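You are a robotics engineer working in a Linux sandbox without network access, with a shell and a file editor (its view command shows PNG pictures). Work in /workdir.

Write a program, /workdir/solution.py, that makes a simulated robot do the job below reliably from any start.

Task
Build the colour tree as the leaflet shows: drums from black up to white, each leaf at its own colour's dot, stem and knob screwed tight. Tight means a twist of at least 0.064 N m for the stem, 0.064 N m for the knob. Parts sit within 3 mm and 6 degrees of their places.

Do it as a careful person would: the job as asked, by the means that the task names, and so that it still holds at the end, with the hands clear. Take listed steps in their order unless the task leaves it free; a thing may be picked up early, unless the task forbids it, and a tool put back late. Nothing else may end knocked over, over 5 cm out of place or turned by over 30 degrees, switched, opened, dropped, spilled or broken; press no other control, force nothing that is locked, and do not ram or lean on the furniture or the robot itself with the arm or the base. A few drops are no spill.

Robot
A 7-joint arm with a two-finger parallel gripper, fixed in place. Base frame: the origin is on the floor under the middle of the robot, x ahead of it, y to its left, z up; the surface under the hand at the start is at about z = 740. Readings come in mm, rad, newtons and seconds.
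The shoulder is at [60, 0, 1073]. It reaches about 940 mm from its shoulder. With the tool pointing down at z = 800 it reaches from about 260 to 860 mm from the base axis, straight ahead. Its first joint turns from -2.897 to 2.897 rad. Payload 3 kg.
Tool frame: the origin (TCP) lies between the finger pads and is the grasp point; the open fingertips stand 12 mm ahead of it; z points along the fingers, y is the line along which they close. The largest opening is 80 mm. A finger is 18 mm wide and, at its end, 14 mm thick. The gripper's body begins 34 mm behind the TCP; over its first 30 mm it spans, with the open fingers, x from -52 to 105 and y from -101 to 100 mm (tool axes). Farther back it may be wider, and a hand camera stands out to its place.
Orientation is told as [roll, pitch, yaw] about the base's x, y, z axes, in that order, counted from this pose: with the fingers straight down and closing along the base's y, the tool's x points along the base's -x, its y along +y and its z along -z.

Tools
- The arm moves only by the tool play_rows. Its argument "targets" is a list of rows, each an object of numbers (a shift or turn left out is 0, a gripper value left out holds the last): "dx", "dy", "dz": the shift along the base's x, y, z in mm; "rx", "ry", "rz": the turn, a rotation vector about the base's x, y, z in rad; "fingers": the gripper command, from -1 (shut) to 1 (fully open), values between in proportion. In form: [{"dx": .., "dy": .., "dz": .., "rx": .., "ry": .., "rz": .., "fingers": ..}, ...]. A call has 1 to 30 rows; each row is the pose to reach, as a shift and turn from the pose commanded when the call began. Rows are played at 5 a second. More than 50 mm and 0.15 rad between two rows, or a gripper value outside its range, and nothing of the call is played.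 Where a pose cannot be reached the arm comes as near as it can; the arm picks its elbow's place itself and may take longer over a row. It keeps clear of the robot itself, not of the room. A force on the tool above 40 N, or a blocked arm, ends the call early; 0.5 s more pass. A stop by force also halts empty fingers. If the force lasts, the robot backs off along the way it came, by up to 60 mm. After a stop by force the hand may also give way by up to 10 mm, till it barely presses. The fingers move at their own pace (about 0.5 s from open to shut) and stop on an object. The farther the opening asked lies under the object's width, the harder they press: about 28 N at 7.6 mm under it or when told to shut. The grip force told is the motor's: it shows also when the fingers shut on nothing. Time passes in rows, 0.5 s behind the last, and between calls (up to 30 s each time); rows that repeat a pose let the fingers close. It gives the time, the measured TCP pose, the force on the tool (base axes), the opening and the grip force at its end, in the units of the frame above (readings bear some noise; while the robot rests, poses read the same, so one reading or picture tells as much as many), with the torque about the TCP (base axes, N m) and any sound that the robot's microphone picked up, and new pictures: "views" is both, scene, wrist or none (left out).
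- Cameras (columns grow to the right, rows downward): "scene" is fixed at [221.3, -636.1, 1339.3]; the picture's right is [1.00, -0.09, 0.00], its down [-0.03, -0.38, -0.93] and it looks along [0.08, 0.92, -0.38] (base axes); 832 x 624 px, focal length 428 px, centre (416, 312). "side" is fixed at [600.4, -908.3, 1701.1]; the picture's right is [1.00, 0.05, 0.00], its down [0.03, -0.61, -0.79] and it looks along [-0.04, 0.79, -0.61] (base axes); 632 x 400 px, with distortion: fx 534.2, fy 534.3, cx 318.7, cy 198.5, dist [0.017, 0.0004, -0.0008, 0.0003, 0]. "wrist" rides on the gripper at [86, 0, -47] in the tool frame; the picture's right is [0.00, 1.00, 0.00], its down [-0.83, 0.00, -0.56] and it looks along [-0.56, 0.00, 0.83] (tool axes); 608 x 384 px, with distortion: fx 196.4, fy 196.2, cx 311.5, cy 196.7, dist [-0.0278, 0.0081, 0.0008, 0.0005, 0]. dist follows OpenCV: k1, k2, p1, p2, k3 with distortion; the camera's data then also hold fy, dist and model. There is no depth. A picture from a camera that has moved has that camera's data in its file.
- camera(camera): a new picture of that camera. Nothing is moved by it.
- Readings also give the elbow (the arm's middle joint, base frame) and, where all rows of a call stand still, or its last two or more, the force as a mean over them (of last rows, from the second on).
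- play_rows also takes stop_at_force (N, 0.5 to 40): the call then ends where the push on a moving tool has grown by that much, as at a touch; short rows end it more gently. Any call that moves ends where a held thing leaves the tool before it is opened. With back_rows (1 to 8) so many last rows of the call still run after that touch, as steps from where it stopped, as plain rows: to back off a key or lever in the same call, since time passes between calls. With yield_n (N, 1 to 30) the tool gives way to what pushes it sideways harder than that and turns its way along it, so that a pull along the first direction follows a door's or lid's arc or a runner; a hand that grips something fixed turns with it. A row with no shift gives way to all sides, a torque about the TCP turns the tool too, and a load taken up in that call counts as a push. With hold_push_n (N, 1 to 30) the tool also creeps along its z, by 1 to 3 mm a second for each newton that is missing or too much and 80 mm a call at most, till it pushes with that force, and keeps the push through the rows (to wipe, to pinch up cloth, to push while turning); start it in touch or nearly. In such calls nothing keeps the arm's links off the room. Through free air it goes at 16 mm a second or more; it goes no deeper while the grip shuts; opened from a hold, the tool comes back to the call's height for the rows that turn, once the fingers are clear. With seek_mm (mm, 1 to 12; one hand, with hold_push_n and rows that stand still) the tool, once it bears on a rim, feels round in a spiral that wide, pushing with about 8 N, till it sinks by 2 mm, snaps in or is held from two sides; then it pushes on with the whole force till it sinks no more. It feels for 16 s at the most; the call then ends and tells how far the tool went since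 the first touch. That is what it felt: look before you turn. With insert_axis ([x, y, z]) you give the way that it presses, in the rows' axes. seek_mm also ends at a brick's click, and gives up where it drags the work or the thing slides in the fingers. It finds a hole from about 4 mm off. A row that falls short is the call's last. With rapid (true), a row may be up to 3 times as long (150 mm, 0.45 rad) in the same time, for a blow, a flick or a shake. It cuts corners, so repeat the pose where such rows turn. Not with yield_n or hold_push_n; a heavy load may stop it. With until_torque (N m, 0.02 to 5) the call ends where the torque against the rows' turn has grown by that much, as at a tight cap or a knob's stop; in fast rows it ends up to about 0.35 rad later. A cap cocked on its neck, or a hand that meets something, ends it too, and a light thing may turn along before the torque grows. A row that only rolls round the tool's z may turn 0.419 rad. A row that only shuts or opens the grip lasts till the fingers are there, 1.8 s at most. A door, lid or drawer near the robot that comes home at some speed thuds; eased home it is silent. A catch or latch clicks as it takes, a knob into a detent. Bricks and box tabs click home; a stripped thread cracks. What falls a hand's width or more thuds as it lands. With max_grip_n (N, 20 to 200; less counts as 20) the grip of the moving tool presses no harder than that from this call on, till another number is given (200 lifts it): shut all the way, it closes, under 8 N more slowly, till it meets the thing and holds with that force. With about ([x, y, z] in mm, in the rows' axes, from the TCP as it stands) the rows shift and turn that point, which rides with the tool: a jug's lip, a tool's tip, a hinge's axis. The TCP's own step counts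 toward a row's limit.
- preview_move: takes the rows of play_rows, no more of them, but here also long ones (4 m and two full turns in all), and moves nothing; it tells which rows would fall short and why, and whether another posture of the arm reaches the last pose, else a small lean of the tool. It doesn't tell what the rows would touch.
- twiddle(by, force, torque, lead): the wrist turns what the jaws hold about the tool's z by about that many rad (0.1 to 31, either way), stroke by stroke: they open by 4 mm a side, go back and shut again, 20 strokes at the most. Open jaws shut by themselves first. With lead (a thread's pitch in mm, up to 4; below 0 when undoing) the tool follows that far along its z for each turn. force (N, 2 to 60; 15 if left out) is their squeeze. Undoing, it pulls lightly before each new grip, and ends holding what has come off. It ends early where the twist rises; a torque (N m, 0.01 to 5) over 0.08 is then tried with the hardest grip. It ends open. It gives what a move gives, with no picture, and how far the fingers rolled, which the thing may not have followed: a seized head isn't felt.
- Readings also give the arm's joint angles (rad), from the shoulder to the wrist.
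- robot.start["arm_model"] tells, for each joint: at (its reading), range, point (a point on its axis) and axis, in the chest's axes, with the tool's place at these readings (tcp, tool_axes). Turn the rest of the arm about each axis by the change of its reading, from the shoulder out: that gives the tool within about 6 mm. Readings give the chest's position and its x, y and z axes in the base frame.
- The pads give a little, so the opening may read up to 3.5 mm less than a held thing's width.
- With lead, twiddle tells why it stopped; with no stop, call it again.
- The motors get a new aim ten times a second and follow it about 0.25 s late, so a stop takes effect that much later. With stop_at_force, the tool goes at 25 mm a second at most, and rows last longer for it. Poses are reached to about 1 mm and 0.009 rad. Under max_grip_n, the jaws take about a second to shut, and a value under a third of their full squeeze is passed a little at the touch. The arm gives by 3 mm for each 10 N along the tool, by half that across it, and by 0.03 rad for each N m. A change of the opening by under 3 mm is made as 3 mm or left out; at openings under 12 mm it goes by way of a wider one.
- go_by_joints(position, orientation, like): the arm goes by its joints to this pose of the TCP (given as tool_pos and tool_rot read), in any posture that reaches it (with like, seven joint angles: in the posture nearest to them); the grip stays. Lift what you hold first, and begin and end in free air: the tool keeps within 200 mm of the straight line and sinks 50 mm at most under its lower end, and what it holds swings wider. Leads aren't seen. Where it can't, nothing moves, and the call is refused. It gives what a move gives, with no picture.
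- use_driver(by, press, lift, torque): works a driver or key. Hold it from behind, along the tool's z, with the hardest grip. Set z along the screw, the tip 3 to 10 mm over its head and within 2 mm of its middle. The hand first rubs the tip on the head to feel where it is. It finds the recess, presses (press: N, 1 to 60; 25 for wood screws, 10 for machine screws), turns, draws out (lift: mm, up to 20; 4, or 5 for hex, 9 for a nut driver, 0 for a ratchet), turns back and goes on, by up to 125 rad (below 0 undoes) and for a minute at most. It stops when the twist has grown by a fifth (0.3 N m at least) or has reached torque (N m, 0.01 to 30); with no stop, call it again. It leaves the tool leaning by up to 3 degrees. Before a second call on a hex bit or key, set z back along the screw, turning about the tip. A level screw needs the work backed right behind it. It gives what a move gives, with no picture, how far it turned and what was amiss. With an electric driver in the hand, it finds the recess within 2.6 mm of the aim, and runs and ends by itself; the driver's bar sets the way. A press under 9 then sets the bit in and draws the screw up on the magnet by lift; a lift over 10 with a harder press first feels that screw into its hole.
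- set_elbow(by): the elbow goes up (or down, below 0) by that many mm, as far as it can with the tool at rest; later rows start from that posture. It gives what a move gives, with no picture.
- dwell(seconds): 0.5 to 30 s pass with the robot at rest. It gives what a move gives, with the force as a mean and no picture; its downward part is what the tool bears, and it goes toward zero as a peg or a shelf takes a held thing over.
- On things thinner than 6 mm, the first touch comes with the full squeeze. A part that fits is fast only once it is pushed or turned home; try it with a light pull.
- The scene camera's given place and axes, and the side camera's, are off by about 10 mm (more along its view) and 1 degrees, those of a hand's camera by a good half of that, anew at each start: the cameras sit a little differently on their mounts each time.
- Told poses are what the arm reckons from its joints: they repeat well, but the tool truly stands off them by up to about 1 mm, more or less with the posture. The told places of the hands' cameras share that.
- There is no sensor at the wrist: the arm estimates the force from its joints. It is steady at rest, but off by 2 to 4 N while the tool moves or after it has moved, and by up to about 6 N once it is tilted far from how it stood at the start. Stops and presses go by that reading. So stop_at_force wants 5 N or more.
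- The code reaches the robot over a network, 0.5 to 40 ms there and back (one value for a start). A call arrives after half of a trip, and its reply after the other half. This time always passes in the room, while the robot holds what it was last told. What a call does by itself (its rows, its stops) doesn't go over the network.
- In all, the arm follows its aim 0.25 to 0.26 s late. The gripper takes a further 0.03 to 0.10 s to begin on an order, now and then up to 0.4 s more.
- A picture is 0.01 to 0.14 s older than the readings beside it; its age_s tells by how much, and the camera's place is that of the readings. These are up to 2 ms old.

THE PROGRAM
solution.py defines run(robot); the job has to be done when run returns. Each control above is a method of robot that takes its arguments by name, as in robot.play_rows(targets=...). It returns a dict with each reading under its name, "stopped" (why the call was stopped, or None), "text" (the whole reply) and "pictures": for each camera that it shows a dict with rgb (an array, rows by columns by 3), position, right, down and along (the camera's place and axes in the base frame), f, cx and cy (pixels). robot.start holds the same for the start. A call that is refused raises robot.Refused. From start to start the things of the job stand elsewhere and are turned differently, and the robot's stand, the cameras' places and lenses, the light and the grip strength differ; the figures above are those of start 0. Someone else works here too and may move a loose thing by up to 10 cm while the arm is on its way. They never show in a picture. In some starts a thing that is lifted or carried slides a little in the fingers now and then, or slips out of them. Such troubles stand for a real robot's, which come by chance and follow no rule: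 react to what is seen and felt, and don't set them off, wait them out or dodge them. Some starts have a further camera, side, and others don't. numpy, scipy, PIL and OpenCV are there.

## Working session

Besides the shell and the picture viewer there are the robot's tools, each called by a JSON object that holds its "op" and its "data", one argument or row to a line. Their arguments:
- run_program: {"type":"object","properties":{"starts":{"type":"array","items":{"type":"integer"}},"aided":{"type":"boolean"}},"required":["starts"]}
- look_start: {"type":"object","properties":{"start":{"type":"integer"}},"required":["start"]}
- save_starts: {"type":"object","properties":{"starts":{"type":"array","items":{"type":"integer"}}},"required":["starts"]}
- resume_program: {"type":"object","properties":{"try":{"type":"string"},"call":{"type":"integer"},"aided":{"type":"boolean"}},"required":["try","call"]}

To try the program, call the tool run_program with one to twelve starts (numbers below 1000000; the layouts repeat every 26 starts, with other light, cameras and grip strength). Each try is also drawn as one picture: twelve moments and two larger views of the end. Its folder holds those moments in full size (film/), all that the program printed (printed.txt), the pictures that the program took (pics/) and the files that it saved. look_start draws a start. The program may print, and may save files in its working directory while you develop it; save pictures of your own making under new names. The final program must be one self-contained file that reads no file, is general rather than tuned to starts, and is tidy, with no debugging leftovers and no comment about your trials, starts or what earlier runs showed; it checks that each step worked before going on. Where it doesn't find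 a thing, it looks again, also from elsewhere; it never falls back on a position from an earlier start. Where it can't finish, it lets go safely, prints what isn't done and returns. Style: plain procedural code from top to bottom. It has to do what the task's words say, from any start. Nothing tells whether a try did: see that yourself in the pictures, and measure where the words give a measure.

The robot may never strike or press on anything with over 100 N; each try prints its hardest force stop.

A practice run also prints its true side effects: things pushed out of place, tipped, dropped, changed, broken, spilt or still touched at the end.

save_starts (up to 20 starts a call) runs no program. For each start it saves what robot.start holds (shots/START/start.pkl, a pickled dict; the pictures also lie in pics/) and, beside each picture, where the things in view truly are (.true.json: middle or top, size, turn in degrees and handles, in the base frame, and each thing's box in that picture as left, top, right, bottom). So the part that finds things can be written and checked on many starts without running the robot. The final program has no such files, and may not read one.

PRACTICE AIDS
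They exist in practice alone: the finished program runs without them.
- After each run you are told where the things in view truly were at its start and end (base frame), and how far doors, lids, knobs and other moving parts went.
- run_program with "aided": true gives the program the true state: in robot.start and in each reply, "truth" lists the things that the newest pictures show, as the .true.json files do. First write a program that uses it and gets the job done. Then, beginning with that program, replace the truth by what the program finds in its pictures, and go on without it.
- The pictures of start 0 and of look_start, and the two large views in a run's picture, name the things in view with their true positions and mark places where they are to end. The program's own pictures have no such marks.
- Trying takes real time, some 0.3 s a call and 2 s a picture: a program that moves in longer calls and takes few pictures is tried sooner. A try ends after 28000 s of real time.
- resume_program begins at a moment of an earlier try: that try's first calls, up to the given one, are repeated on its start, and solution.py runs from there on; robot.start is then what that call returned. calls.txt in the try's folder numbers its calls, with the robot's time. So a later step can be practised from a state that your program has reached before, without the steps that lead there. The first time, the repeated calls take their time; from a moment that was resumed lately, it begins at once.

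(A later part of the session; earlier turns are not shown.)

{"op": "run_program", "data": {
  "starts": [125,126,127,128,129,130,131,132,133,134],
  "aided": false
}}

```text
start 125: the program ran to its end; ended at 1292 s after 626 calls; force stops 0; side effects: none; picture: runs/056_start125/film.png
truly, at the start (base frame, mm): red colour leaf middle [703.0, 232.0, 813.0], turned -102.0 degrees; orange colour leaf middle [385.0, 607.0, 813.0], turned -100.0 degrees; yellow colour leaf middle [777.0, 216.0, 813.0], turned -102.0 degrees; lime colour leaf middle [497.0, 587.0, 813.0], turned -100.0 degrees; green colour leaf middle [348.0, 614.0, 813.0], turned -100.0 degrees; teal colour leaf middle [742.0, 232.0, 813.0], turned -102.0 degrees; light blue colour leaf middle [460.0, 594.0, 813.0], turned -100.0 degrees; dark blue colour leaf middle [815.0, 208.0, 813.0], turned -102.0 degrees; purple colour leaf middle [666.0, 240.0, 813.0], turned -102.0 degrees; pink colour leaf middle [423.0, 600.0, 813.0], turned -100.0 degrees; black drum middle [605.0, 42.0, 752.0], turned -111.0 degrees; dark grey drum middle [267.0, 487.0, 752.0], turned -6.0 degrees; mid grey drum middle [166.0, 534.0, 752.0], turned -28.0 degrees; pale grey drum middle [514.0, 172.0, 752.0], turned 9.0 degrees; white drum middle [296.0, 414.0, 752.0], turned 137.0 degrees; crown disc middle [926.0, 100.0, 747.0], turned 123.0 degrees
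truly, at the end (base frame, mm): red colour leaf middle [475.0, 334.0, 817.0], turned -135.0 degrees; orange colour leaf middle [511.0, 316.0, 817.0], turned -99.0 degrees; yellow colour leaf middle [551.0, 323.0, 817.0], turned -63.0 degrees; lime colour leaf middle [579.0, 352.0, 817.0], turned -27.0 degrees; green colour leaf middle [585.0, 391.0, 817.0], turned 9.0 degrees; teal colour leaf middle [560.0, 420.0, 817.0], turned 45.0 degrees; light blue colour leaf middle [531.0, 444.0, 817.0], turned 82.0 degrees; dark blue colour leaf middle [491.0, 438.0, 817.0], turned 117.0 degrees; purple colour leaf middle [464.0, 409.0, 817.0], turned 153.0 degrees; pink colour leaf middle [457.0, 370.0, 817.0], turned -171.0 degrees; black drum middle [521.0, 381.0, 776.0], turned -76.0 degrees; dark grey drum middle [521.0, 380.0, 800.0], turned -33.0 degrees; mid grey drum middle [521.0, 380.0, 824.0], turned -67.0 degrees; pale grey drum middle [521.0, 380.0, 848.0], turned 62.0 degrees; white drum middle [521.0, 380.0, 871.0], turned 116.0 degrees; crown disc middle [521.0, 381.0, 890.0], turned -17.0 degrees
The colour tree is built.

start 126: the program ran to its end; ended at 1256 s after 600 calls; force stops 0; side effects: none; picture: runs/056_start126/film.png
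truly, at the start (base frame, mm): red colour leaf middle [674.0, 231.0, 813.0], turned -106.0 degrees; orange colour leaf middle [329.0, 562.0, 813.0], turned -141.0 degrees; yellow colour leaf middle [747.0, 209.0, 813.0], turned -106.0 degrees; lime colour leaf middle [400.0, 473.0, 813.0], turned -141.0 degrees; green colour leaf middle [306.0, 591.0, 813.0], turned -141.0 degrees; teal colour leaf middle [713.0, 228.0, 813.0], turned -106.0 degrees; light blue colour leaf middle [377.0, 502.0, 813.0], turned -141.0 degrees; dark blue colour leaf middle [784.0, 198.0, 813.0], turned -106.0 degrees; purple colour leaf middle [638.0, 241.0, 813.0], turned -106.0 degrees; pink colour leaf middle [353.0, 532.0, 813.0], turned -141.0 degrees; black drum middle [622.0, 54.0, 752.0], turned 26.0 degrees; dark grey drum middle [313.0, 440.0, 752.0], turned -41.0 degrees; mid grey drum middle [248.0, 412.0, 752.0], turned 32.0 degrees; pale grey drum middle [527.0, 181.0, 752.0], turned -149.0 degrees; white drum middle [172.0, 446.0, 752.0], turned -72.0 degrees; crown disc middle [743.0, -65.0, 747.0], turned -164.0 degrees
truly, at the end (base frame, mm): red colour leaf middle [439.0, 297.0, 817.0], turned -132.0 degrees; orange colour leaf middle [475.0, 281.0, 817.0], turned -96.0 degrees; yellow colour leaf middle [515.0, 289.0, 817.0], turned -60.0 degrees; lime colour leaf middle [542.0, 319.0, 817.0], turned -24.0 degrees; green colour leaf middle [546.0, 359.0, 817.0], turned 12.0 degrees; teal colour leaf middle [520.0, 387.0, 817.0], turned 48.0 degrees; light blue colour leaf middle [489.0, 410.0, 817.0], turned 84.0 degrees; dark blue colour leaf middle [449.0, 402.0, 817.0], turned 120.0 degrees; purple colour leaf middle [422.0, 372.0, 817.0], turned 156.0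 degrees; pink colour leaf middle [419.0, 332.0, 817.0], turned -168.0 degrees; black drum middle [482.0, 346.0, 776.0], turned 62.0 degrees; dark grey drum middle [482.0, 346.0, 800.0], turned -47.0 degrees; mid grey drum middle [482.0, 346.0, 824.0], turned 6.0 degrees; pale grey drum middle [482.0, 346.0, 848.0], turned -131.0 degrees; white drum middle [483.0, 346.0, 871.0], turned -109.0 degrees; crown disc middle [482.0, 346.0, 890.0], turned -119.0 degrees
The colour tree is built.

start 127: the program ran to its end; ended at 1301 s after 659 calls; force stops 0; side effects: none; picture: runs/056_start127/film.png
truly, at the start (base frame, mm): red colour leaf middle [800.0, 225.0, 813.0], turned -115.0 degrees; orange colour leaf middle [422.0, 583.0, 813.0], turned -119.0 degrees; yellow colour leaf middle [869.0, 193.0, 813.0], turned -115.0 degrees; lime colour leaf middle [521.0, 527.0, 813.0], turned -119.0 degrees; green colour leaf middle [389.0, 602.0, 813.0], turned -119.0 degrees; teal colour leaf middle [838.0, 217.0, 813.0], turned -115.0 degrees; light blue colour leaf middle [488.0, 546.0, 813.0], turned -119.0 degrees; dark blue colour leaf middle [903.0, 177.0, 813.0], turned -115.0 degrees; purple colour leaf middle [765.0, 241.0, 813.0], turned -115.0 degrees; pink colour leaf middle [455.0, 565.0, 813.0], turned -119.0 degrees; black drum middle [696.0, 23.0, 752.0], turned -147.0 degrees; dark grey drum middle [380.0, 265.0, 752.0], turned 45.0 degrees; mid grey drum middle [329.0, 422.0, 752.0], turned -158.0 degrees; pale grey drum middle [622.0, 85.0, 752.0], turned 81.0 degrees; white drum middle [252.0, 456.0, 752.0], turned 40.0 degrees; crown disc middle [755.0, -47.0, 747.0], turned 15.0 degrees
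truly, at the end (base frame, mm): red colour leaf middle [549.0, 266.0, 817.0], turned -135.0 degrees; orange colour leaf middle [583.0, 246.0, 817.0], turned -99.0 degrees; yellow colour leaf middle [623.0, 252.0, 817.0], turned -63.0 degrees; lime colour leaf middle [652.0, 281.0, 817.0], turned -27.0 degrees; green colour leaf middle [658.0, 320.0, 817.0], turned 9.0 degrees; teal colour leaf middle [634.0, 350.0, 817.0], turned 45.0 degrees; light blue colour leaf middle [604.0, 374.0, 817.0], turned 81.0 degrees; dark blue colour leaf middle [565.0, 369.0, 817.0], turned 117.0 degrees; purple colour leaf middle [536.0, 340.0, 817.0], turned 153.0 degrees; pink colour leaf middle [530.0, 301.0, 817.0], turned -171.0 degrees; black drum middle [594.0, 310.0, 776.0], turned -117.0 degrees; dark grey drum middle [594.0, 311.0, 800.0], turned 36.0 degrees; mid grey drum middle [594.0, 311.0, 824.0], turned 174.0 degrees; pale grey drum middle [594.0, 310.0, 848.0], turned 102.0 degrees; white drum middle [594.0, 310.0, 871.0], turned 3.0 degrees; crown disc middle [594.0, 311.0, 890.0], turned 53.0 degrees
The colour tree is built.

start 128: the program ran to its end; ended at 1308 s after 675 calls; force stops 0; side effects: none; picture: runs/056_start128/film.png
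truly, at the start (base frame, mm): red colour leaf middle [831.0, 118.0, 813.0], turned -117.0 degrees; orange colour leaf middle [505.0, 492.0, 813.0], turned -135.0 degrees; yellow colour leaf middle [898.0, 84.0, 813.0], turned -117.0 degrees; lime colour leaf middle [586.0, 411.0, 813.0], turned -135.0 degrees; green colour leaf middle [478.0, 519.0, 813.0], turned -135.0 degrees; teal colour leaf middle [868.0, 109.0, 813.0], turned -117.0 degrees; light blue colour leaf middle [559.0, 438.0, 813.0], turned -135.0 degrees; dark blue colour leaf middle [932.0, 66.0, 813.0], turned -117.0 degrees; purple colour leaf middle [797.0, 136.0, 813.0], turned -117.0 degrees; pink colour leaf middle [532.0, 465.0, 813.0], turned -135.0 degrees; black drum middle [629.0, 42.0, 752.0], turned 69.0 degrees; dark grey drum middle [427.0, 253.0, 752.0], turned 5.0 degrees; mid grey drum middle [274.0, 357.0, 752.0], turned -97.0 degrees; pale grey drum middle [713.0, 5.0, 752.0], turned 85.0 degrees; white drum middle [418.0, 356.0, 752.0], turned 60.0 degrees; crown disc middle [875.0, -130.0, 747.0], turned 146.0 degrees
truly, at the end (base frame, mm): red colour leaf middle [618.0, 197.0, 817.0], turned -133.0 degrees; orange colour leaf middle [654.0, 180.0, 817.0], turned -97.0 degrees; yellow colour leaf middle [694.0, 187.0, 817.0], turned -61.0 degrees; lime colour leaf middle [721.0, 217.0, 817.0], turned -25.0 degrees; green colour leaf middle [726.0, 257.0, 817.0], turned 11.0 degrees; teal colour leaf middle [700.0, 285.0, 817.0], turned 47.0 degrees; light blue colour leaf middle [670.0, 309.0, 817.0], turned 83.0 degrees; dark blue colour leaf middle [631.0, 301.0, 817.0], turned 119.0 degrees; purple colour leaf middle [603.0, 272.0, 817.0], turned 155.0 degrees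; pink colour leaf middle [598.0, 232.0, 817.0], turned -169.0 degrees; black drum middle [662.0, 244.0, 776.0], turned 86.0 degrees; dark grey drum middle [663.0, 244.0, 800.0], turned -8.0 degrees; mid grey drum middle [663.0, 245.0, 824.0], turned -136.0 degrees; pale grey drum middle [662.0, 245.0, 848.0], turned 107.0 degrees; white drum middle [662.0, 244.0, 871.0], turned 47.0 degrees; crown disc middle [663.0, 245.0, 890.0], turned 46.0 degrees
The colour tree is built.

start 129: the program ran to its end; ended at 1511 s after 717 calls; force stops 0; side effects: none; picture: runs/056_start129/film.png
truly, at the start (base frame, mm): red colour leaf middle [665.0, -335.0, 813.0], turned -171.0 degrees; orange colour leaf middle [609.0, 140.0, 813.0], turned 150.0 degrees; yellow colour leaf middle [677.0, -410.0, 813.0], turned -171.0 degrees; lime colour leaf middle [552.0, 41.0, 813.0], turned 150.0 degrees; green colour leaf middle [628.0, 173.0, 813.0], turned 150.0 degrees; teal colour leaf middle [679.0, -371.0, 813.0], turned -171.0 degrees; light blue colour leaf middle [571.0, 74.0, 813.0], turned 150.0 degrees; dark blue colour leaf middle [683.0, -447.0, 813.0], turned -171.0 degrees; purple colour leaf middle [659.0, -297.0, 813.0], turned -171.0 degrees; pink colour leaf middle [590.0, 107.0, 813.0], turned 150.0 degrees; black drum middle [500.0, -389.0, 752.0], turned -153.0 degrees; dark grey drum middle [412.0, -9.0, 752.0], turned -174.0 degrees; mid grey drum middle [474.0, 270.0, 752.0], turned 4.0 degrees; pale grey drum middle [569.0, -305.0, 752.0], turned -40.0 degrees; white drum middle [414.0, 114.0, 752.0], turned 108.0 degrees; crown disc middle [416.0, -375.0, 747.0], turned 92.0 degrees
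truly, at the end (base frame, mm): red colour leaf middle [525.0, -150.0, 817.0], turned -179.0 degrees; orange colour leaf middle [538.0, -187.0, 817.0], turned -143.0 degrees; yellow colour leaf middle [570.0, -211.0, 817.0], turned -107.0 degrees; lime colour leaf middle [610.0, -209.0, 817.0], turned -71.0 degrees; green colour leaf middle [642.0, -186.0, 817.0], turned -35.0 degrees; teal colour leaf middle [646.0, -147.0, 817.0], turned 1.0 degrees; light blue colour leaf middle [641.0, -109.0, 817.0], turned 37.0 degrees; dark blue colour leaf middle [608.0, -86.0, 817.0], turned 73.0 degrees; purple colour leaf middle [567.0, -87.0, 817.0], turned 109.0 degrees; pink colour leaf middle [537.0, -112.0, 817.0], turned 145.0 degrees; black drum middle [589.0, -149.0, 776.0], turned -125.0 degrees; dark grey drum middle [589.0, -149.0, 800.0], turned 173.0 degrees; mid grey drum middle [589.0, -149.0, 824.0], turned -44.0 degrees; pale grey drum middle [589.0, -149.0, 848.0], turned 7.0 degrees; white drum middle [588.0, -148.0, 871.0], turned 79.0 degrees; crown disc middle [589.0, -148.0, 890.0], turned 131.0 degrees
The colour tree is built.

start 130: the program ran to its end; ended at 1483 s after 820 calls; force stops 0; side effects: none; picture: runs/056_start130/film.png
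truly, at the start (base frame, mm): red colour leaf middle [773.0, 121.0, 813.0], turned -143.0 degrees; orange colour leaf middle [426.0, 558.0, 813.0], turned -152.0 degrees; yellow colour leaf middle [819.0, 60.0, 813.0], turned -143.0 degrees; lime colour leaf middle [480.0, 458.0, 813.0], turned -152.0 degrees; green colour leaf middle [408.0, 592.0, 813.0], turned -152.0 degrees; teal colour leaf middle [803.0, 95.0, 813.0], turned -143.0 degrees; light blue colour leaf middle [462.0, 491.0, 813.0], turned -152.0 degrees; dark blue colour leaf middle [842.0, 30.0, 813.0], turned -143.0 degrees; purple colour leaf middle [750.0, 151.0, 813.0], turned -143.0 degrees; pink colour leaf middle [444.0, 525.0, 813.0], turned -152.0 degrees; black drum middle [708.0, 22.0, 752.0], turned 30.0 degrees; dark grey drum middle [358.0, 266.0, 752.0], turned 98.0 degrees; mid grey drum middle [198.0, 544.0, 752.0], turned 73.0 degrees; pale grey drum middle [604.0, 108.0, 752.0], turned -38.0 degrees; white drum middle [214.0, 369.0, 752.0], turned -86.0 degrees; crown disc middle [930.0, -105.0, 747.0], turned 153.0 degrees
truly, at the end (base frame, mm): red colour leaf middle [512.0, 229.0, 817.0], turned -134.0 degrees; orange colour leaf middle [550.0, 211.0, 817.0], turned -98.0 degrees; yellow colour leaf middle [588.0, 217.0, 817.0], turned -62.0 degrees; lime colour leaf middle [617.0, 249.0, 817.0], turned -26.0 degrees; green colour leaf middle [622.0, 286.0, 817.0], turned 9.0 degrees; teal colour leaf middle [597.0, 316.0, 817.0], turned 46.0 degrees; light blue colour leaf middle [564.0, 340.0, 817.0], turned 82.0 degrees; dark blue colour leaf middle [528.0, 333.0, 817.0], turned 118.0 degrees; purple colour leaf middle [498.0, 301.0, 817.0], turned 154.0 degrees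; pink colour leaf middle [494.0, 264.0, 817.0], turned -170.0 degrees; black drum middle [558.0, 275.0, 776.0], turned 58.0 degrees; dark grey drum middle [558.0, 275.0, 800.0], turned 87.0 degrees; mid grey drum middle [558.0, 275.0, 824.0], turned 28.0 degrees; pale grey drum middle [558.0, 275.0, 848.0], turned -19.0 degrees; white drum middle [558.0, 276.0, 871.0], turned -123.0 degrees; crown disc middle [558.0, 275.0, 890.0], turned 24.0 degrees
Stopped: the knob could not be fitted.
Not done: knob

start 131: the program ran to its end; ended at 1256 s after 633 calls; force stops 0; side effects: none; picture: runs/056_start131/film.png
truly, at the start (base frame, mm): red colour leaf middle [751.0, 128.0, 813.0], turned -120.0 degrees; orange colour leaf middle [463.0, 595.0, 813.0], turned -137.0 degrees; yellow colour leaf middle [816.0, 90.0, 813.0], turned -120.0 degrees; lime colour leaf middle [541.0, 512.0, 813.0], turned -137.0 degrees; green colour leaf middle [437.0, 623.0, 813.0], turned -137.0 degrees; teal colour leaf middle [788.0, 116.0, 813.0], turned -120.0 degrees; light blue colour leaf middle [515.0, 539.0, 813.0], turned -137.0 degrees; dark blue colour leaf middle [849.0, 70.0, 813.0], turned -120.0 degrees; purple colour leaf middle [718.0, 147.0, 813.0], turned -120.0 degrees; pink colour leaf middle [489.0, 567.0, 813.0], turned -137.0 degrees; black drum middle [670.0, 61.0, 752.0], turned -51.0 degrees; dark grey drum middle [416.0, 413.0, 752.0], turned -11.0 degrees; mid grey drum middle [295.0, 448.0, 752.0], turned 116.0 degrees; pale grey drum middle [589.0, 16.0, 752.0], turned 132.0 degrees; white drum middle [308.0, 307.0, 752.0], turned -84.0 degrees; crown disc middle [500.0, 154.0, 747.0], turned 136.0 degrees
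truly, at the end (base frame, mm): red colour leaf middle [548.0, 265.0, 817.0], turned -135.0 degrees; orange colour leaf middle [583.0, 246.0, 817.0], turned -99.0 degrees; yellow colour leaf middle [623.0, 252.0, 817.0], turned -63.0 degrees; lime colour leaf middle [652.0, 281.0, 817.0], turned -27.0 degrees; green colour leaf middle [658.0, 321.0, 817.0], turned 9.0 degrees; teal colour leaf middle [634.0, 350.0, 817.0], turned 45.0 degrees; light blue colour leaf middle [604.0, 375.0, 817.0], turned 81.0 degrees; dark blue colour leaf middle [565.0, 369.0, 817.0], turned 117.0 degrees; purple colour leaf middle [536.0, 341.0, 817.0], turned 153.0 degrees; pink colour leaf middle [530.0, 301.0, 817.0], turned -171.0 degrees; black drum middle [593.0, 311.0, 776.0], turned -19.0 degrees; dark grey drum middle [594.0, 311.0, 800.0], turned -31.0 degrees; mid grey drum middle [594.0, 311.0, 824.0], turned 85.0 degrees; pale grey drum middle [594.0, 311.0, 848.0], turned 161.0 degrees; white drum middle [593.0, 311.0, 871.0], turned -103.0 degrees; crown disc middle [594.0, 311.0, 890.0], turned 144.0 degrees
The colour tree is built.

start 132: the program ran to its end; ended at 1332 s after 642 calls; force stops 0; side effects: none; picture: runs/056_start132/film.png
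truly, at the start (base frame, mm): red colour leaf middle [716.0, 222.0, 813.0], turned -150.0 degrees; orange colour leaf middle [262.0, 461.0, 813.0], turned -133.0 degrees; yellow colour leaf middle [754.0, 156.0, 813.0], turned -150.0 degrees; lime colour leaf middle [346.0, 383.0, 813.0], turned -133.0 degrees; green colour leaf middle [234.0, 487.0, 813.0], turned -133.0 degrees; teal colour leaf middle [742.0, 193.0, 813.0], turned -150.0 degrees; light blue colour leaf middle [318.0, 409.0, 813.0], turned -133.0 degrees; dark blue colour leaf middle [773.0, 123.0, 813.0], turned -150.0 degrees; purple colour leaf middle [697.0, 254.0, 813.0], turned -150.0 degrees; pink colour leaf middle [290.0, 435.0, 813.0], turned -133.0 degrees; black drum middle [511.0, 37.0, 752.0], turned -38.0 degrees; dark grey drum middle [321.0, 177.0, 752.0], turned 140.0 degrees; mid grey drum middle [117.0, 377.0, 752.0], turned -70.0 degrees; pale grey drum middle [631.0, 122.0, 752.0], turned -35.0 degrees; white drum middle [236.0, 348.0, 752.0], turned -178.0 degrees; crown disc middle [798.0, -126.0, 747.0], turned 60.0 degrees
truly, at the end (base frame, mm): red colour leaf middle [441.0, 228.0, 817.0], turned -133.0 degrees; orange colour leaf middle [477.0, 211.0, 817.0], turned -97.0 degrees; yellow colour leaf middle [517.0, 218.0, 817.0], turned -61.0 degrees; lime colour leaf middle [544.0, 248.0, 817.0], turned -25.0 degrees; green colour leaf middle [549.0, 288.0, 817.0], turned 11.0 degrees; teal colour leaf middle [524.0, 317.0, 817.0], turned 47.0 degrees; light blue colour leaf middle [493.0, 340.0, 817.0], turned 83.0 degrees; dark blue colour leaf middle [453.0, 333.0, 817.0], turned 119.0 degrees; purple colour leaf middle [426.0, 302.0, 817.0], turned 155.0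 degrees; pink colour leaf middle [421.0, 263.0, 817.0], turned -169.0 degrees; black drum middle [485.0, 275.0, 776.0], turned -7.0 degrees; dark grey drum middle [485.0, 276.0, 800.0], turned 139.0 degrees; mid grey drum middle [485.0, 275.0, 824.0], turned -119.0 degrees; pale grey drum middle [485.0, 276.0, 848.0], turned -15.0 degrees; white drum middle [485.0, 275.0, 871.0], turned 174.0 degrees; crown disc middle [485.0, 275.0, 890.0], turned 102.0 degrees
The colour tree is built.

start 133: the program ran to its end; ended at 1243 s after 621 calls; force stops 0; side effects: none; picture: runs/056_start133/film.png
truly, at the start (base frame, mm): red colour leaf middle [738.0, 218.0, 813.0], turned -168.0 degrees; orange colour leaf middle [325.0, 528.0, 813.0], turned -145.0 degrees; yellow colour leaf middle [754.0, 143.0, 813.0], turned -168.0 degrees; lime colour leaf middle [390.0, 434.0, 813.0], turned -145.0 degrees; green colour leaf middle [303.0, 559.0, 813.0], turned -145.0 degrees; teal colour leaf middle [754.0, 182.0, 813.0], turned -168.0 degrees; light blue colour leaf middle [368.0, 465.0, 813.0], turned -145.0 degrees; dark blue colour leaf middle [761.0, 106.0, 813.0], turned -168.0 degrees; purple colour leaf middle [731.0, 255.0, 813.0], turned -168.0 degrees; pink colour leaf middle [347.0, 496.0, 813.0], turned -145.0 degrees; black drum middle [680.0, 56.0, 752.0], turned 91.0 degrees; dark grey drum middle [360.0, 264.0, 752.0], turned -29.0 degrees; mid grey drum middle [132.0, 454.0, 752.0], turned 118.0 degrees; pale grey drum middle [549.0, 35.0, 752.0], turned -178.0 degrees; white drum middle [296.0, 375.0, 752.0], turned -100.0 degrees; crown disc middle [782.0, -124.0, 747.0], turned 23.0 degrees
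truly, at the end (base frame, mm): red colour leaf middle [478.0, 266.0, 817.0], turned -136.0 degrees; orange colour leaf middle [513.0, 246.0, 817.0], turned -101.0 degrees; yellow colour leaf middle [553.0, 251.0, 817.0], turned -65.0 degrees; lime colour leaf middle [582.0, 279.0, 817.0], turned -28.0 degrees; green colour leaf middle [589.0, 318.0, 817.0], turned 8.0 degrees; teal colour leaf middle [566.0, 349.0, 817.0], turned 44.0 degrees; light blue colour leaf middle [536.0, 374.0, 817.0], turned 80.0 degrees; dark blue colour leaf middle [497.0, 369.0, 817.0], turned 116.0 degrees; purple colour leaf middle [468.0, 341.0, 817.0], turned 152.0 degrees; pink colour leaf middle [460.0, 301.0, 817.0], turned -173.0 degrees; black drum middle [525.0, 310.0, 776.0], turned 134.0 degrees; dark grey drum middle [525.0, 310.0, 800.0], turned -39.0 degrees; mid grey drum middle [524.0, 310.0, 824.0], turned 71.0 degrees; pale grey drum middle [524.0, 310.0, 848.0], turned -148.0 degrees; white drum middle [524.0, 310.0, 871.0], turned -117.0 degrees; crown disc middle [525.0, 310.0, 890.0], turned 67.0 degrees
The colour tree is built.

start 134: the program ran to its end; ended at 1145 s after 549 calls; force stops 0; side effects: none; picture: runs/056_start134/film.png
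truly, at the start (base frame, mm): red colour leaf middle [703.0, 142.0, 813.0], turned -118.0 degrees; orange colour leaf middle [355.0, 472.0, 813.0], turned -141.0 degrees; yellow colour leaf middle [770.0, 107.0, 813.0], turned -117.0 degrees; lime colour leaf middle [427.0, 384.0, 813.0], turned -141.0 degrees; green colour leaf middle [331.0, 502.0, 813.0], turned -141.0 degrees; teal colour leaf middle [741.0, 132.0, 813.0], turned -118.0 degrees; light blue colour leaf middle [403.0, 413.0, 813.0], turned -141.0 degrees; dark blue colour leaf middle [804.0, 89.0, 813.0], turned -118.0 degrees; purple colour leaf middle [669.0, 159.0, 813.0], turned -118.0 degrees; pink colour leaf middle [379.0, 443.0, 813.0], turned -141.0 degrees; black drum middle [550.0, -26.0, 752.0], turned -173.0 degrees; dark grey drum middle [290.0, 326.0, 752.0], turned -131.0 degrees; mid grey drum middle [225.0, 350.0, 752.0], turned -33.0 degrees; pale grey drum middle [474.0, 28.0, 752.0], turned -138.0 degrees; white drum middle [317.0, 178.0, 752.0], turned 76.0 degrees; crown disc middle [681.0, -156.0, 747.0], turned -158.0 degrees
truly, at the end (base frame, mm): red colour leaf middle [478.0, 197.0, 817.0], turned -131.0 degrees; orange colour leaf middle [515.0, 182.0, 817.0], turned -96.0 degrees; yellow colour leaf middle [554.0, 191.0, 817.0], turned -59.0 degrees; lime colour leaf middle [580.0, 221.0, 817.0], turned -23.0 degrees; green colour leaf middle [584.0, 260.0, 817.0], turned 13.0 degrees; teal colour leaf middle [558.0, 288.0, 817.0], turned 49.0 degrees; light blue colour leaf middle [527.0, 311.0, 817.0], turned 85.0 degrees; dark blue colour leaf middle [488.0, 302.0, 817.0], turned 121.0 degrees; purple colour leaf middle [461.0, 272.0, 817.0], turned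 156.0 degrees; pink colour leaf middle [457.0, 232.0, 817.0], turned -168.0 degrees; black drum middle [521.0, 246.0, 776.0], turned -141.0 degrees; dark grey drum middle [521.0, 246.0, 800.0], turned -121.0 degrees; mid grey drum middle [521.0, 247.0, 824.0], turned -69.0 degrees; pale grey drum middle [521.0, 246.0, 848.0], turned -113.0 degrees; white drum middle [521.0, 246.0, 871.0], turned 70.0 degrees; crown disc middle [521.0, 246.0, 890.0], turned -115.0 degrees
The colour tree is built.
```

View /workdir/runs/056_start130/film.png

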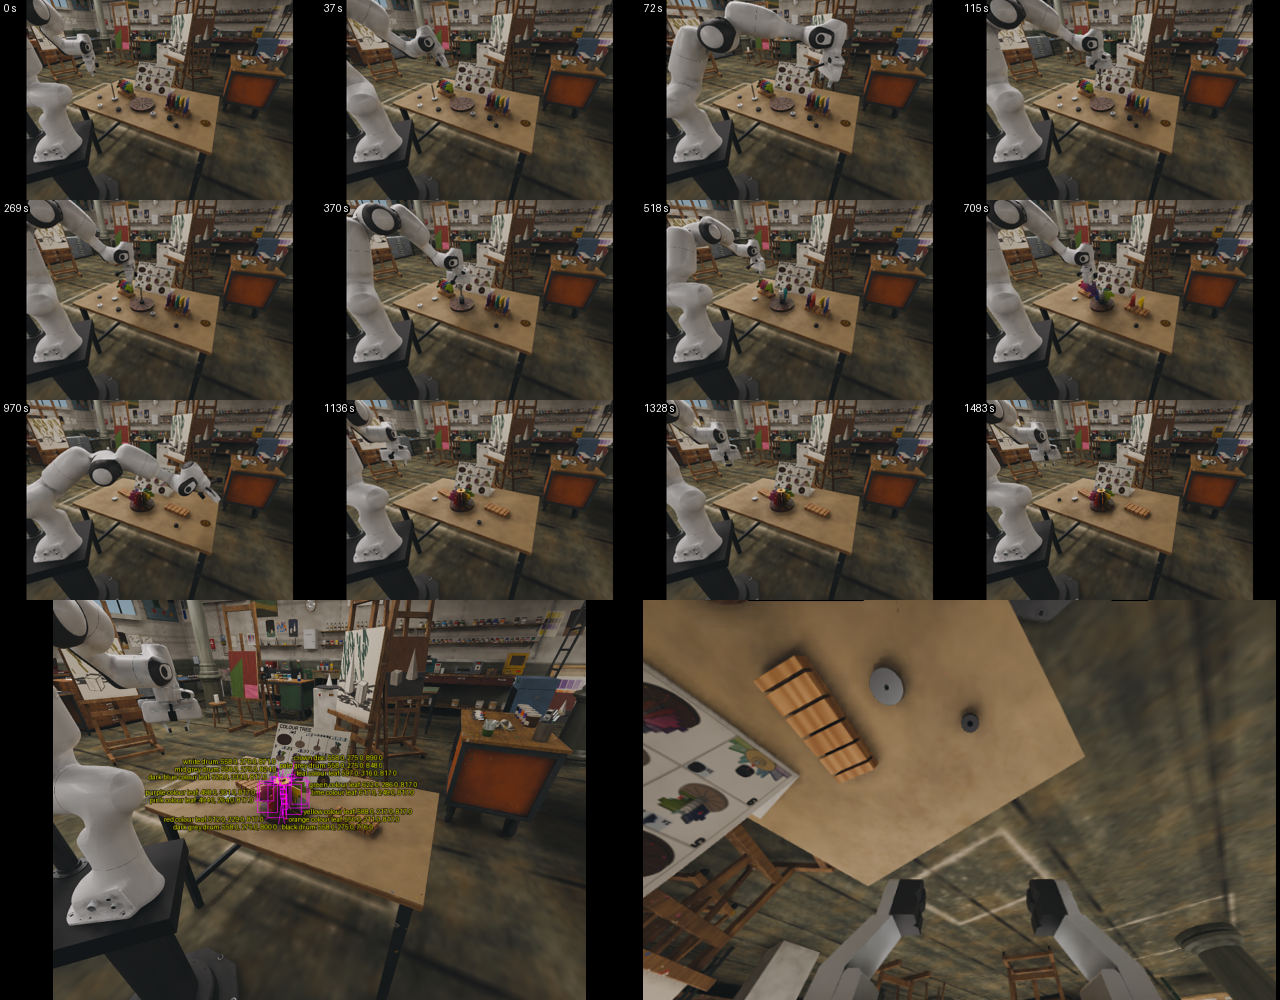

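```bash
cd /workdir; cp solution.py dev/clean_v1.py; ls runs/056_start130 runs/056_start130/film; ls runs/056_start130/pics | tail -40; tail -215 runs/056_start130/calls.txt | cut -c1-150 | head -120
```

```text
runs/056_start130:
calls.txt
film
film.png
pics
printed.txt
solution.py

runs/056_start130/film:
00_0s.png
01_37s.png
02_72s.png
03_115s.png
04_269s.png
05_370s.png
06_518s.png
07_709s.png
08_970s.png
09_1136s.png
10_1328s.png
11_1483s.png
702_wrist.json
702_wrist.png
704_wrist.json
704_wrist.png
706_wrist.json
706_wrist.png
708_wrist.json
708_wrist.png
711_wrist.json
711_wrist.png
712_wrist.json
712_wrist.png
722_wrist.json
722_wrist.png
732_wrist.json
732_wrist.png
742_wrist.json
742_wrist.png
753_wrist.json
753_wrist.png
763_wrist.json
763_wrist.png
773_wrist.json
773_wrist.png
793_wrist.json
793_wrist.png
794_wrist.json
794_wrist.png
804_wrist.json
804_wrist.png
814_wrist.json
814_wrist.png
824_wrist.json
824_wrist.png
835_wrist.json
835_wrist.png
845_wrist.json
845_wrist.png
855_wrist.json
855_wrist.png
606 1081.6 s play_rows
607 1082.8 s play_rows
608 1085.3 s play_rows
609 1086.5 s play_rows
610 1089.0 s play_rows
611 1090.2 s play_rows
612 1092.7 s play_rows
613 1093.8 s play_rows
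614 1097.6 s play_rows
615 1099.9 s play_rows
616 1103.3 s play_rows
617 1104.9 s play_rows
618 1106.2 s play_rows
619 1110.1 s play_rows
620 1112.2 s play_rows
621 1114.5 s play_rows
622 1117.6 s play_rows
623 1118.7 s play_rows
624 1119.7 s play_rows
625 1121.0 s play_rows
626 1122.1 s play_rows
627 1124.1 s play_rows
628 1125.4 s go_by_joints
629 1126.6 s play_rows
630 1129.0 s play_rows
631 1130.9 s play_rows
632 1133.4 s play_rows
633 1135.6 s go_by_joints
634 1136.8 s play_rows
635 1139.3 s play_rows
636 1141.0 s play_rows
637 1142.3 s go_by_joints
638 1143.6 s play_rows
639 1145.5 s play_rows
640 1146.8 s play_rows
641 1150.3 s play_rows
642 1151.6 s go_by_joints
643 1153.7 s play_rows
644 1155.6 s play_rows
645 1157.0 s play_rows
646 1158.7 s play_rows
647 1159.8 s play_rows
648 1161.8 s play_rows
649 1162.9 s play_rows
650 1175.2 s play_rows
651 1176.4 s play_rows
652 1178.9 s play_rows
653 1180.1 s play_rows
654 1182.7 s play_rows
655 1183.8 s play_rows
656 1186.4 s play_rows
657 1187.5 s play_rows
658 1190.1 s play_rows
659 1191.2 s play_rows
660 1196.5 s play_rows
661 1197.6 s play_rows
662 1199.8 s play_rows
663 1200.5 s play_rows
664 1202.7 s play_rows
665 1203.8 s play_rows
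666 1205.1 s play_rows
667 1206.6 s play_rows
668 1207.4 s play_rows
669 1209.3 s play_rows
670 1210.6 s go_by_joints
671 1211.8 s play_rows
672 1212.9 s play_rows
673 1213.9 s play_rows
674 1215.7 s play_rows
675 1216.5 s play_rows
676 1217.6 s play_rows
677 1218.9 s play_rows
678 1223.3 s play_rows
679 1224.4 s play_rows
680 1228.7 s play_rows
681 1229.9 s play_rows
682 1231.5 s play_rows
683 1232.3 s play_rows
684 1234.1 s play_rows
685 1234.8 s play_rows
686 1236.2 s play_rows
687 1237.5 s play_rows
688 1241.9 s play_rows
689 1243.0 s play_rows
690 1247.3 s play_rows
691 1248.5 s play_rows
692 1249.8 s play_rows
693 1250.8 s play_rows
694 1252.5 s play_rows
695 1253.3 s play_rows
696 1254.4 s play_rows
697 1255.8 s play_rows
698 1260.1 s play_rows
699 1261.3 s play_rows
700 1265.7 s play_rows
701 1266.9 s play_rows
702 1268.4 s play_rows
703 1269.2 s play_rows
704 1271.0 s play_rows
705 1271.7 s play_rows
706 1272.9 s play_rows
707 1274.2 s play_rows
708 1278.6 s play_rows
709 1279.6 s play_rows
710 1284.0 s play_rows
711 1285.2 s play_rows
712 1286.5 s play_rows
713 1287.5 s play_rows
714 1289.2 s play_rows
715 1290.0 s play_rows
716 1291.1 s play_rows
717 1292.5 s play_rows
718 1296.8 s play_rows
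719 1298.0 s play_rows
720 1302.3 s play_rows
721 1303.5 s play_rows
722 1305.0 s play_rows
723 1305.8 s play_rows
724 1307.7 s play_rows
725 1308.4 s play_rows
```

```bash
cd /workdir/runs/056_start130; ls pics | grep png | awk -F_ '$1>560' | tr '\n' ' '; sed -n 560,610p calls.txt | tr '\n' ';'; python3 - <<'EOF'
import glob, cv2, numpy as np, re
fs=sorted([f for f in glob.glob('pics/*_wrist.png') if 575<=int(f.split('/')[1].split('_')[0])<=715])
print(len(fs))
ims=[]
for f in fs:
    im=cv2.resize(cv2.imread(f),(304,192),interpolation=cv2.INTER_AREA); cv2.putText(im,f[5:8],(4,14),0,0.5,(0,255,255),1); ims.append(im)
while len(ims)%6: ims.append(np.zeros_like(ims[0]))
cv2.imwrite('/tmp/m.png',np.vstack([np.hstack(ims[i:i+6]) for i in range(0,len(ims),6)]))
EOF
```

```text
561_wrist.png 565_wrist.png 569_wrist.png 572_wrist.png 575_wrist.png 578_wrist.png 581_wrist.png 584_wrist.png 587_wrist.png 590_wrist.png 592_wrist.png 603_wrist.png 613_wrist.png 615_wrist.png 617_wrist.png 618_wrist.png 628_wrist.png 631_wrist.png 634_wrist.png 636_wrist.png 638_wrist.png 640_wrist.png 642_wrist.png 646_wrist.png 648_wrist.png 650_wrist.png 653_wrist.png 655_wrist.png 657_wrist.png 659_wrist.png 661_wrist.png 677_wrist.png 679_wrist.png 683_wrist.png 687_wrist.png 689_wrist.png 692_wrist.png 694_wrist.png 696_wrist.png 698_wrist.png 700_wrist.png 702_wrist.png 704_wrist.png 706_wrist.png 708_wrist.png 711_wrist.png 712_wrist.png 722_wrist.png 732_wrist.png 742_wrist.png 753_wrist.png 763_wrist.png 773_wrist.png 793_wrist.png 794_wrist.png 804_wrist.png 814_wrist.png 824_wrist.png 835_wrist.png 845_wrist.png 855_wrist.png 560 995.6 s play_rows;561 996.7 s play_rows;562 999.7 s play_rows;563 1001.2 s play_rows;564 1002.2 s play_rows;565 1002.9 s play_rows;566 1005.0 s play_rows;567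 1006.2 s play_rows;568 1009.3 s play_rows;569 1010.5 s play_rows;570 1013.1 s play_rows;571 1014.3 s play_rows;572 1016.4 s play_rows;573 1017.2 s play_rows;574 1019.3 s play_rows;575 1020.4 s play_rows;576 1021.8 s play_rows;577 1023.1 s play_rows;578 1023.9 s play_rows;579 1026.0 s play_rows;580 1028.8 s play_rows;581 1031.1 s play_rows;582 1032.2 s play_rows;583 1034.7 s play_rows;584 1035.9 s play_rows;585 1038.2 s play_rows;586 1039.5 s go_by_joints;587 1041.3 s play_rows;588 1043.2 s play_rows;589 1044.4 s play_rows;590 1046.2 s play_rows;591 1047.6 s play_rows;592 1049.3 s play_rows;593 1050.7 s play_rows;594 1053.6 s play_rows;595 1054.9 s play_rows;596 1056.7 s play_rows;597 1057.6 s play_rows;598 1059.0 s go_by_joints;599 1060.3 s play_rows;600 1062.1 s play_rows;601 1063.2 s play_rows;602 1064.9 s play_rows;603 1066.1 s play_rows;604 1077.9 s play_rows;605 1079.1 s play_rows;606 1081.6 s play_rows;607 1082.8 s play_rows;608 1085.3 s play_rows;609 1086.5 s play_rows;610 1089.0 s play_rows;43
```

View /tmp/m.png

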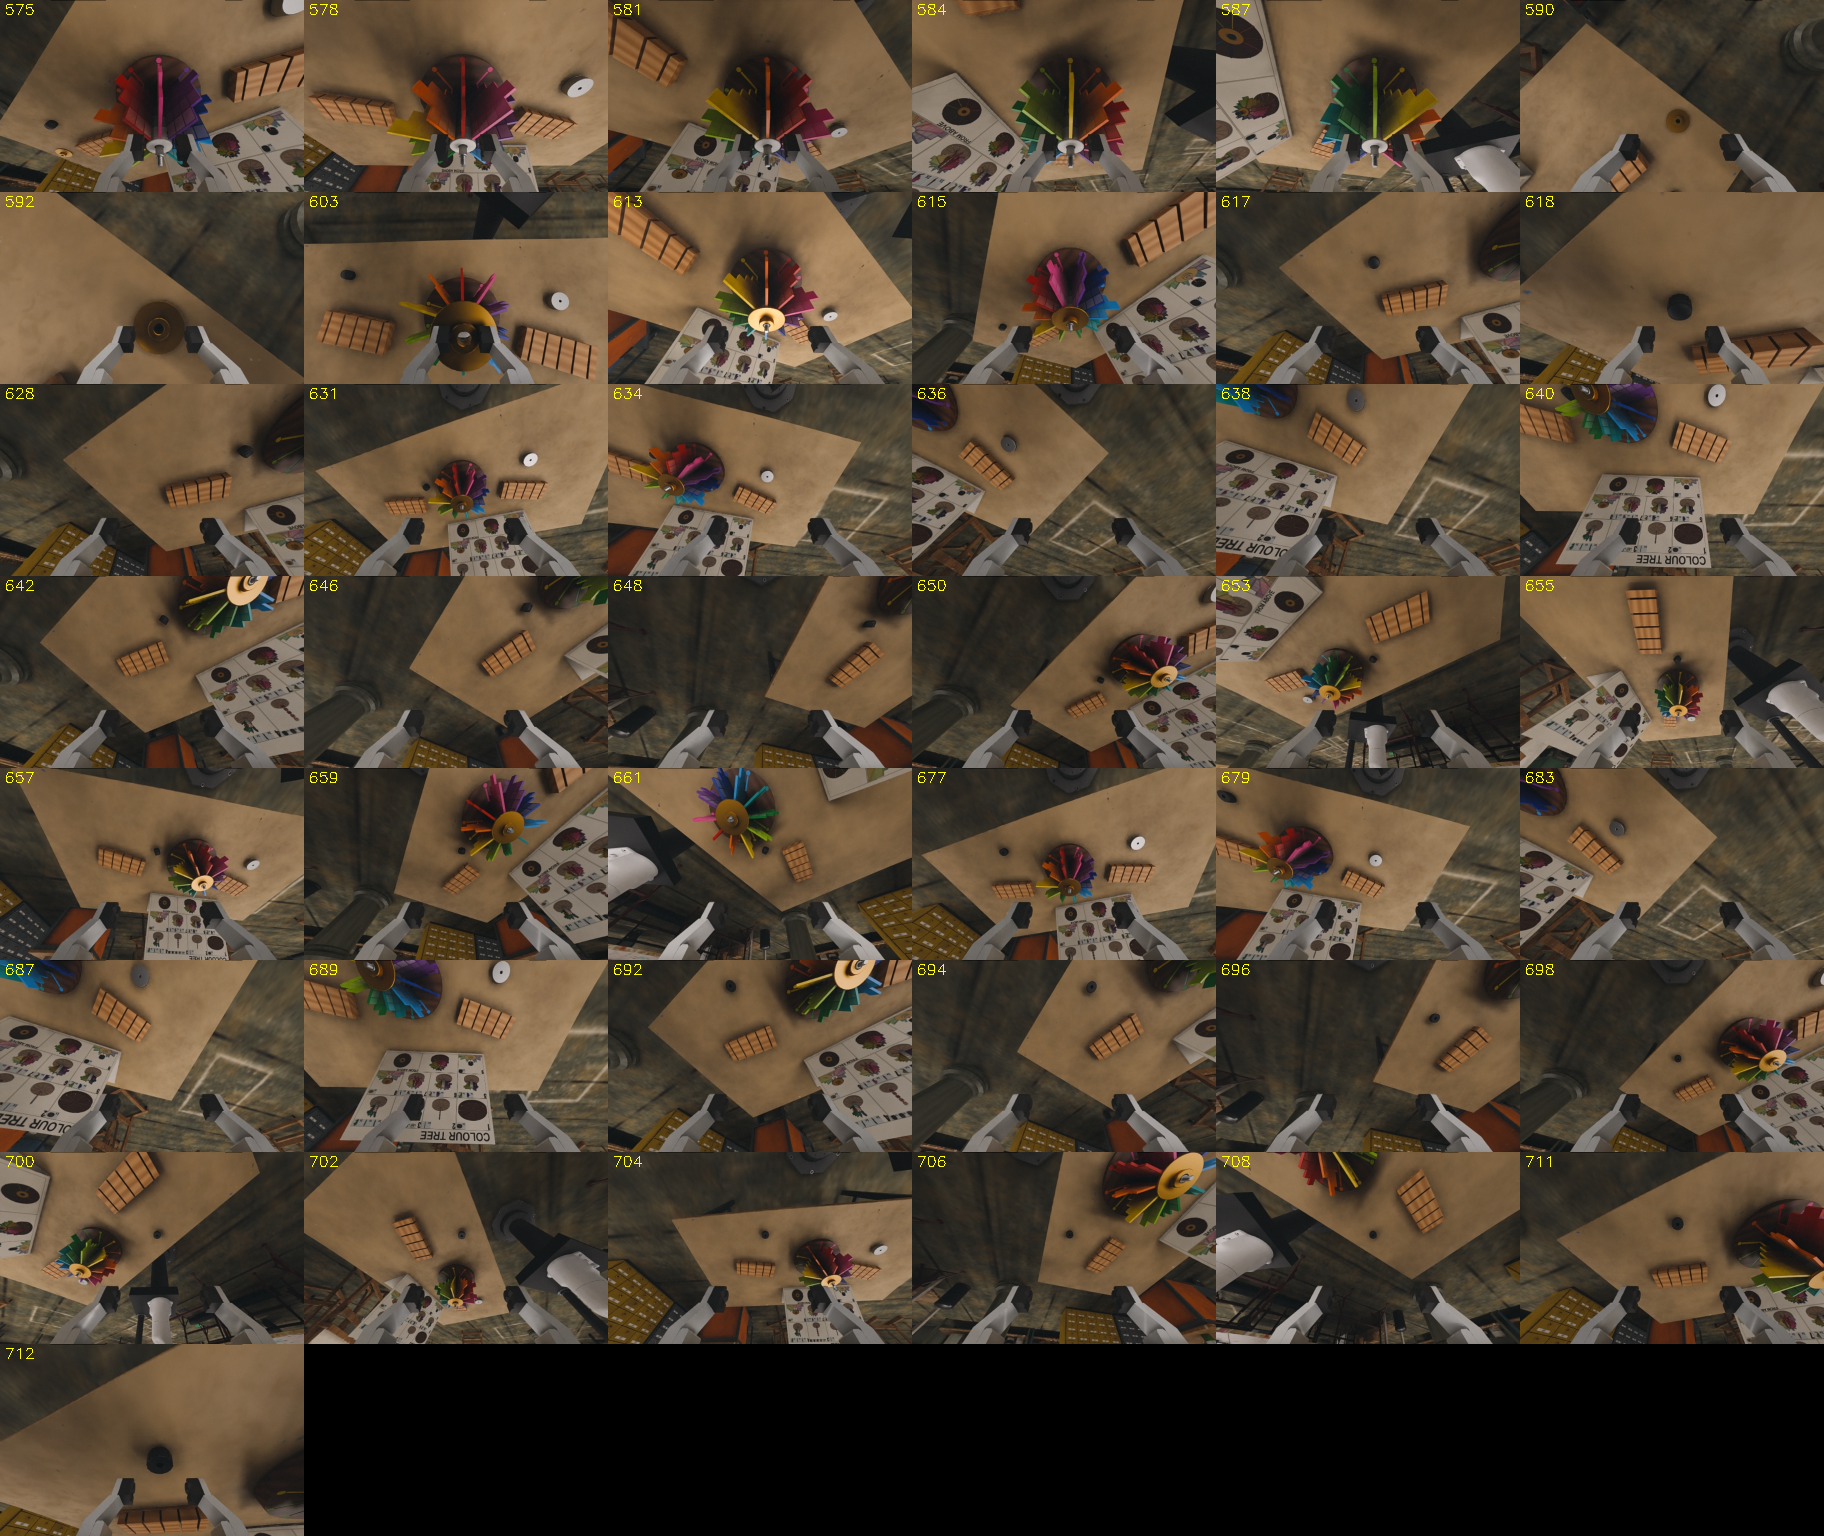

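```bash
cd /workdir/runs/056_start130; cat pics/712_wrist.json | head -c 900; echo; python3 - <<'EOF'
import cv2, numpy as np
L=[('617',(313,140)),('618',(318,228)),('711',(313,142)),('712',(318,230)),('793',(313,142)),('794',(318,230)),('628',(489,134)),('653',(314,165)),('655',(316,166)),('659',(314,165))]
ims=[]
for n,(x,y) in L:
    im=cv2.imread(f'pics/{n}_wrist.png')[y-40:y+40,x-40:x+40]
    im=cv2.resize((np.clip(im/130.,0,1)**0.7*255).astype(np.uint8),(280,280),interpolation=cv2.INTER_CUBIC); cv2.putText(im,n,(4,14),0,0.5,(0,255,255),1); ims.append(im)
cv2.imwrite('/tmp/m.png',np.vstack([np.hstack(ims[:5]),np.hstack(ims[5:])]))
EOF
cat /workdir/dev/lib.py; ls /workdir/dev | tr '\n' ' '
```

```text
{"position": [541.6, -26.6, 838.6], "right": [-0.3944, 0.9189, -0.0003], "down": [0.758, 0.3254, 0.5654], "along": [0.5196, 0.2228, -0.8248], "f": 196.4, "cx": 311.5, "cy": 196.7, "fy": 196.2, "dist": [-0.0278, 0.0081, 0.0008, 0.0005, 0], "model": "radial", "age_s": 0.036}
import sys, glob, pickle, json, os, time
sys.path.insert(0,'/workdir/dev')
import numpy as np
from PIL import Image
from geo import sheet, truth
np.set_printoptions(suppress=True,precision=3,linewidth=200)
def trace(*a): print(*[np.round(x,3) if isinstance(x,(np.ndarray,float,np.floating)) else x for x in a])
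for _f in sorted(glob.glob('/workdir/src/[0-9]*.py')): exec(compile(open(_f).read(),_f,'exec'))
job.mount=np.zeros(7)
def save(im,path='/workdir/v/a.png',g=1.0,k=1):
    im=np.clip(np.asarray(im,float),0,255); im=(255*(im/255)**g).astype(np.uint8)
    if k!=1: im=cv2.resize(im,None,fx=k,fy=k,interpolation=cv2.INTER_CUBIC)
    Image.fromarray(im).save(path)
def loadv(f):
    d=pickle.load(open(f,'rb')); d['rgb']=d['rgb'].astype(np.float32); return SimpleNamespace(**d)
def loadrun(r):
    vs=[loadv(f) for f in sorted(glob.glob(f'/workdir/runs/{r}/view*.pkl'))]
    m=[v for v in vs if v.base is not None]
    if m: job.mount=np.r_[m[0].mount,0][:7]; job.base=m[0].base
    return vs
def show(vs,out='/workdir/v/a.png',cols=3,scale=1): sheet([(v.rgb if hasattr(v,'rgb') else v).clip(0,255).astype(np.uint8) for v in vs],out,cols,scale)
def table_colour(vs):
    ring=at_height(job.base,TABLE)+135*heading(np.arange(90)*np.pi/45)
    job.table_colour=np.median(np.concatenate([colours_at(v,ring)[in_sight(v,ring)] for v in vs[1:6]]),0)
def truth_of(vs):
    T={}
    for v in vs:
        for t in v.truth or []: T[t['name'].replace(' colour leaf','')]=t
    return T
R10=sorted(r for r in os.listdir('/workdir/runs') if r[:3]=='010')
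def setup(r):
    vs=loadrun(r); table_colour(vs)
    dots=np.median([colours_at(v,dot_places(job.base)) for v in vs[:5]],0)
    job.hues=dict(zip(DOTS,hue_and_saturation(dots)[0])); return vs
def true_leaf(t):
    a=np.radians(t['yaw']); return np.array([*(np.array(t['centre'])-heading(a)*t['size'][0]/2)[:2],a])
def overlay(v,name,pose,box=(100,384,230,390),k=3):
    im=cv2.resize((255*(v.rgb/255)**0.7).astype(np.uint8),None,fx=k,fy=k,interpolation=cv2.INTER_CUBIC)
    eye=(camera_pose(v)[0]-pose[0])@pose[1]
    for x,z in leaf_corners(name,eye):
        for y in (-1,1):
            a,b=((project(v,pose[0]+np.array([[x,2*y,z],[x,4*y,z]])@pose[1].T)+0.5)*k-0.5)
            cv2.line(im,tuple((a*16).astype(int)),tuple((b*16).astype(int)),(255,255,255),1,cv2.LINE_AA,4)
    return im[box[0]*k:box[1]*k,box[2]*k:box[3]*k]
b5.py base.py cal0.py cal1.py cal_s0.npy chk.py clean_v1.py dbg.py e1.py e2.py e3.py e4.py e5.py ed.py fk.py flip.py g1.py g10.py g11.py g12.py g13.py g2.py g3.py g4.py g5.py g5_cases.pkl g6.py g9.py geo.py h1.py h2.py h3.py h4.py hv.py k1.py lean.py lib.py log.txt m1.py m2.py m3.py m4.py m5.py mkstate.py mkstate2.py r1.py r10.py r11.py r2.py r3.py r4.py r5.py r6.py r7.py r8.py r9.py s1.py s2.py s3.py s4.py s5.py s6.py s7.py s8.py s9.py seed.py slips.py src_bak1 src_bak2 src_bak3 src_bak4 src_bak5 src_bak6 src_bak7 src_bak8 src_bak9 st.py st38.py stemlib.py t1.py t2.py t3.py t4.py t5.py t6.py t7.py t8.py t_stemend.py vis0.py x1.py x2.py x3.py x30.py x31.py x32.py x33.py x34.py x35.py x36.py x37.py x38.py x4.py x40.py x41.py x42.py x43.py x5.py x6.py x7.py y1.py y2.py y3.py y4.py 
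```

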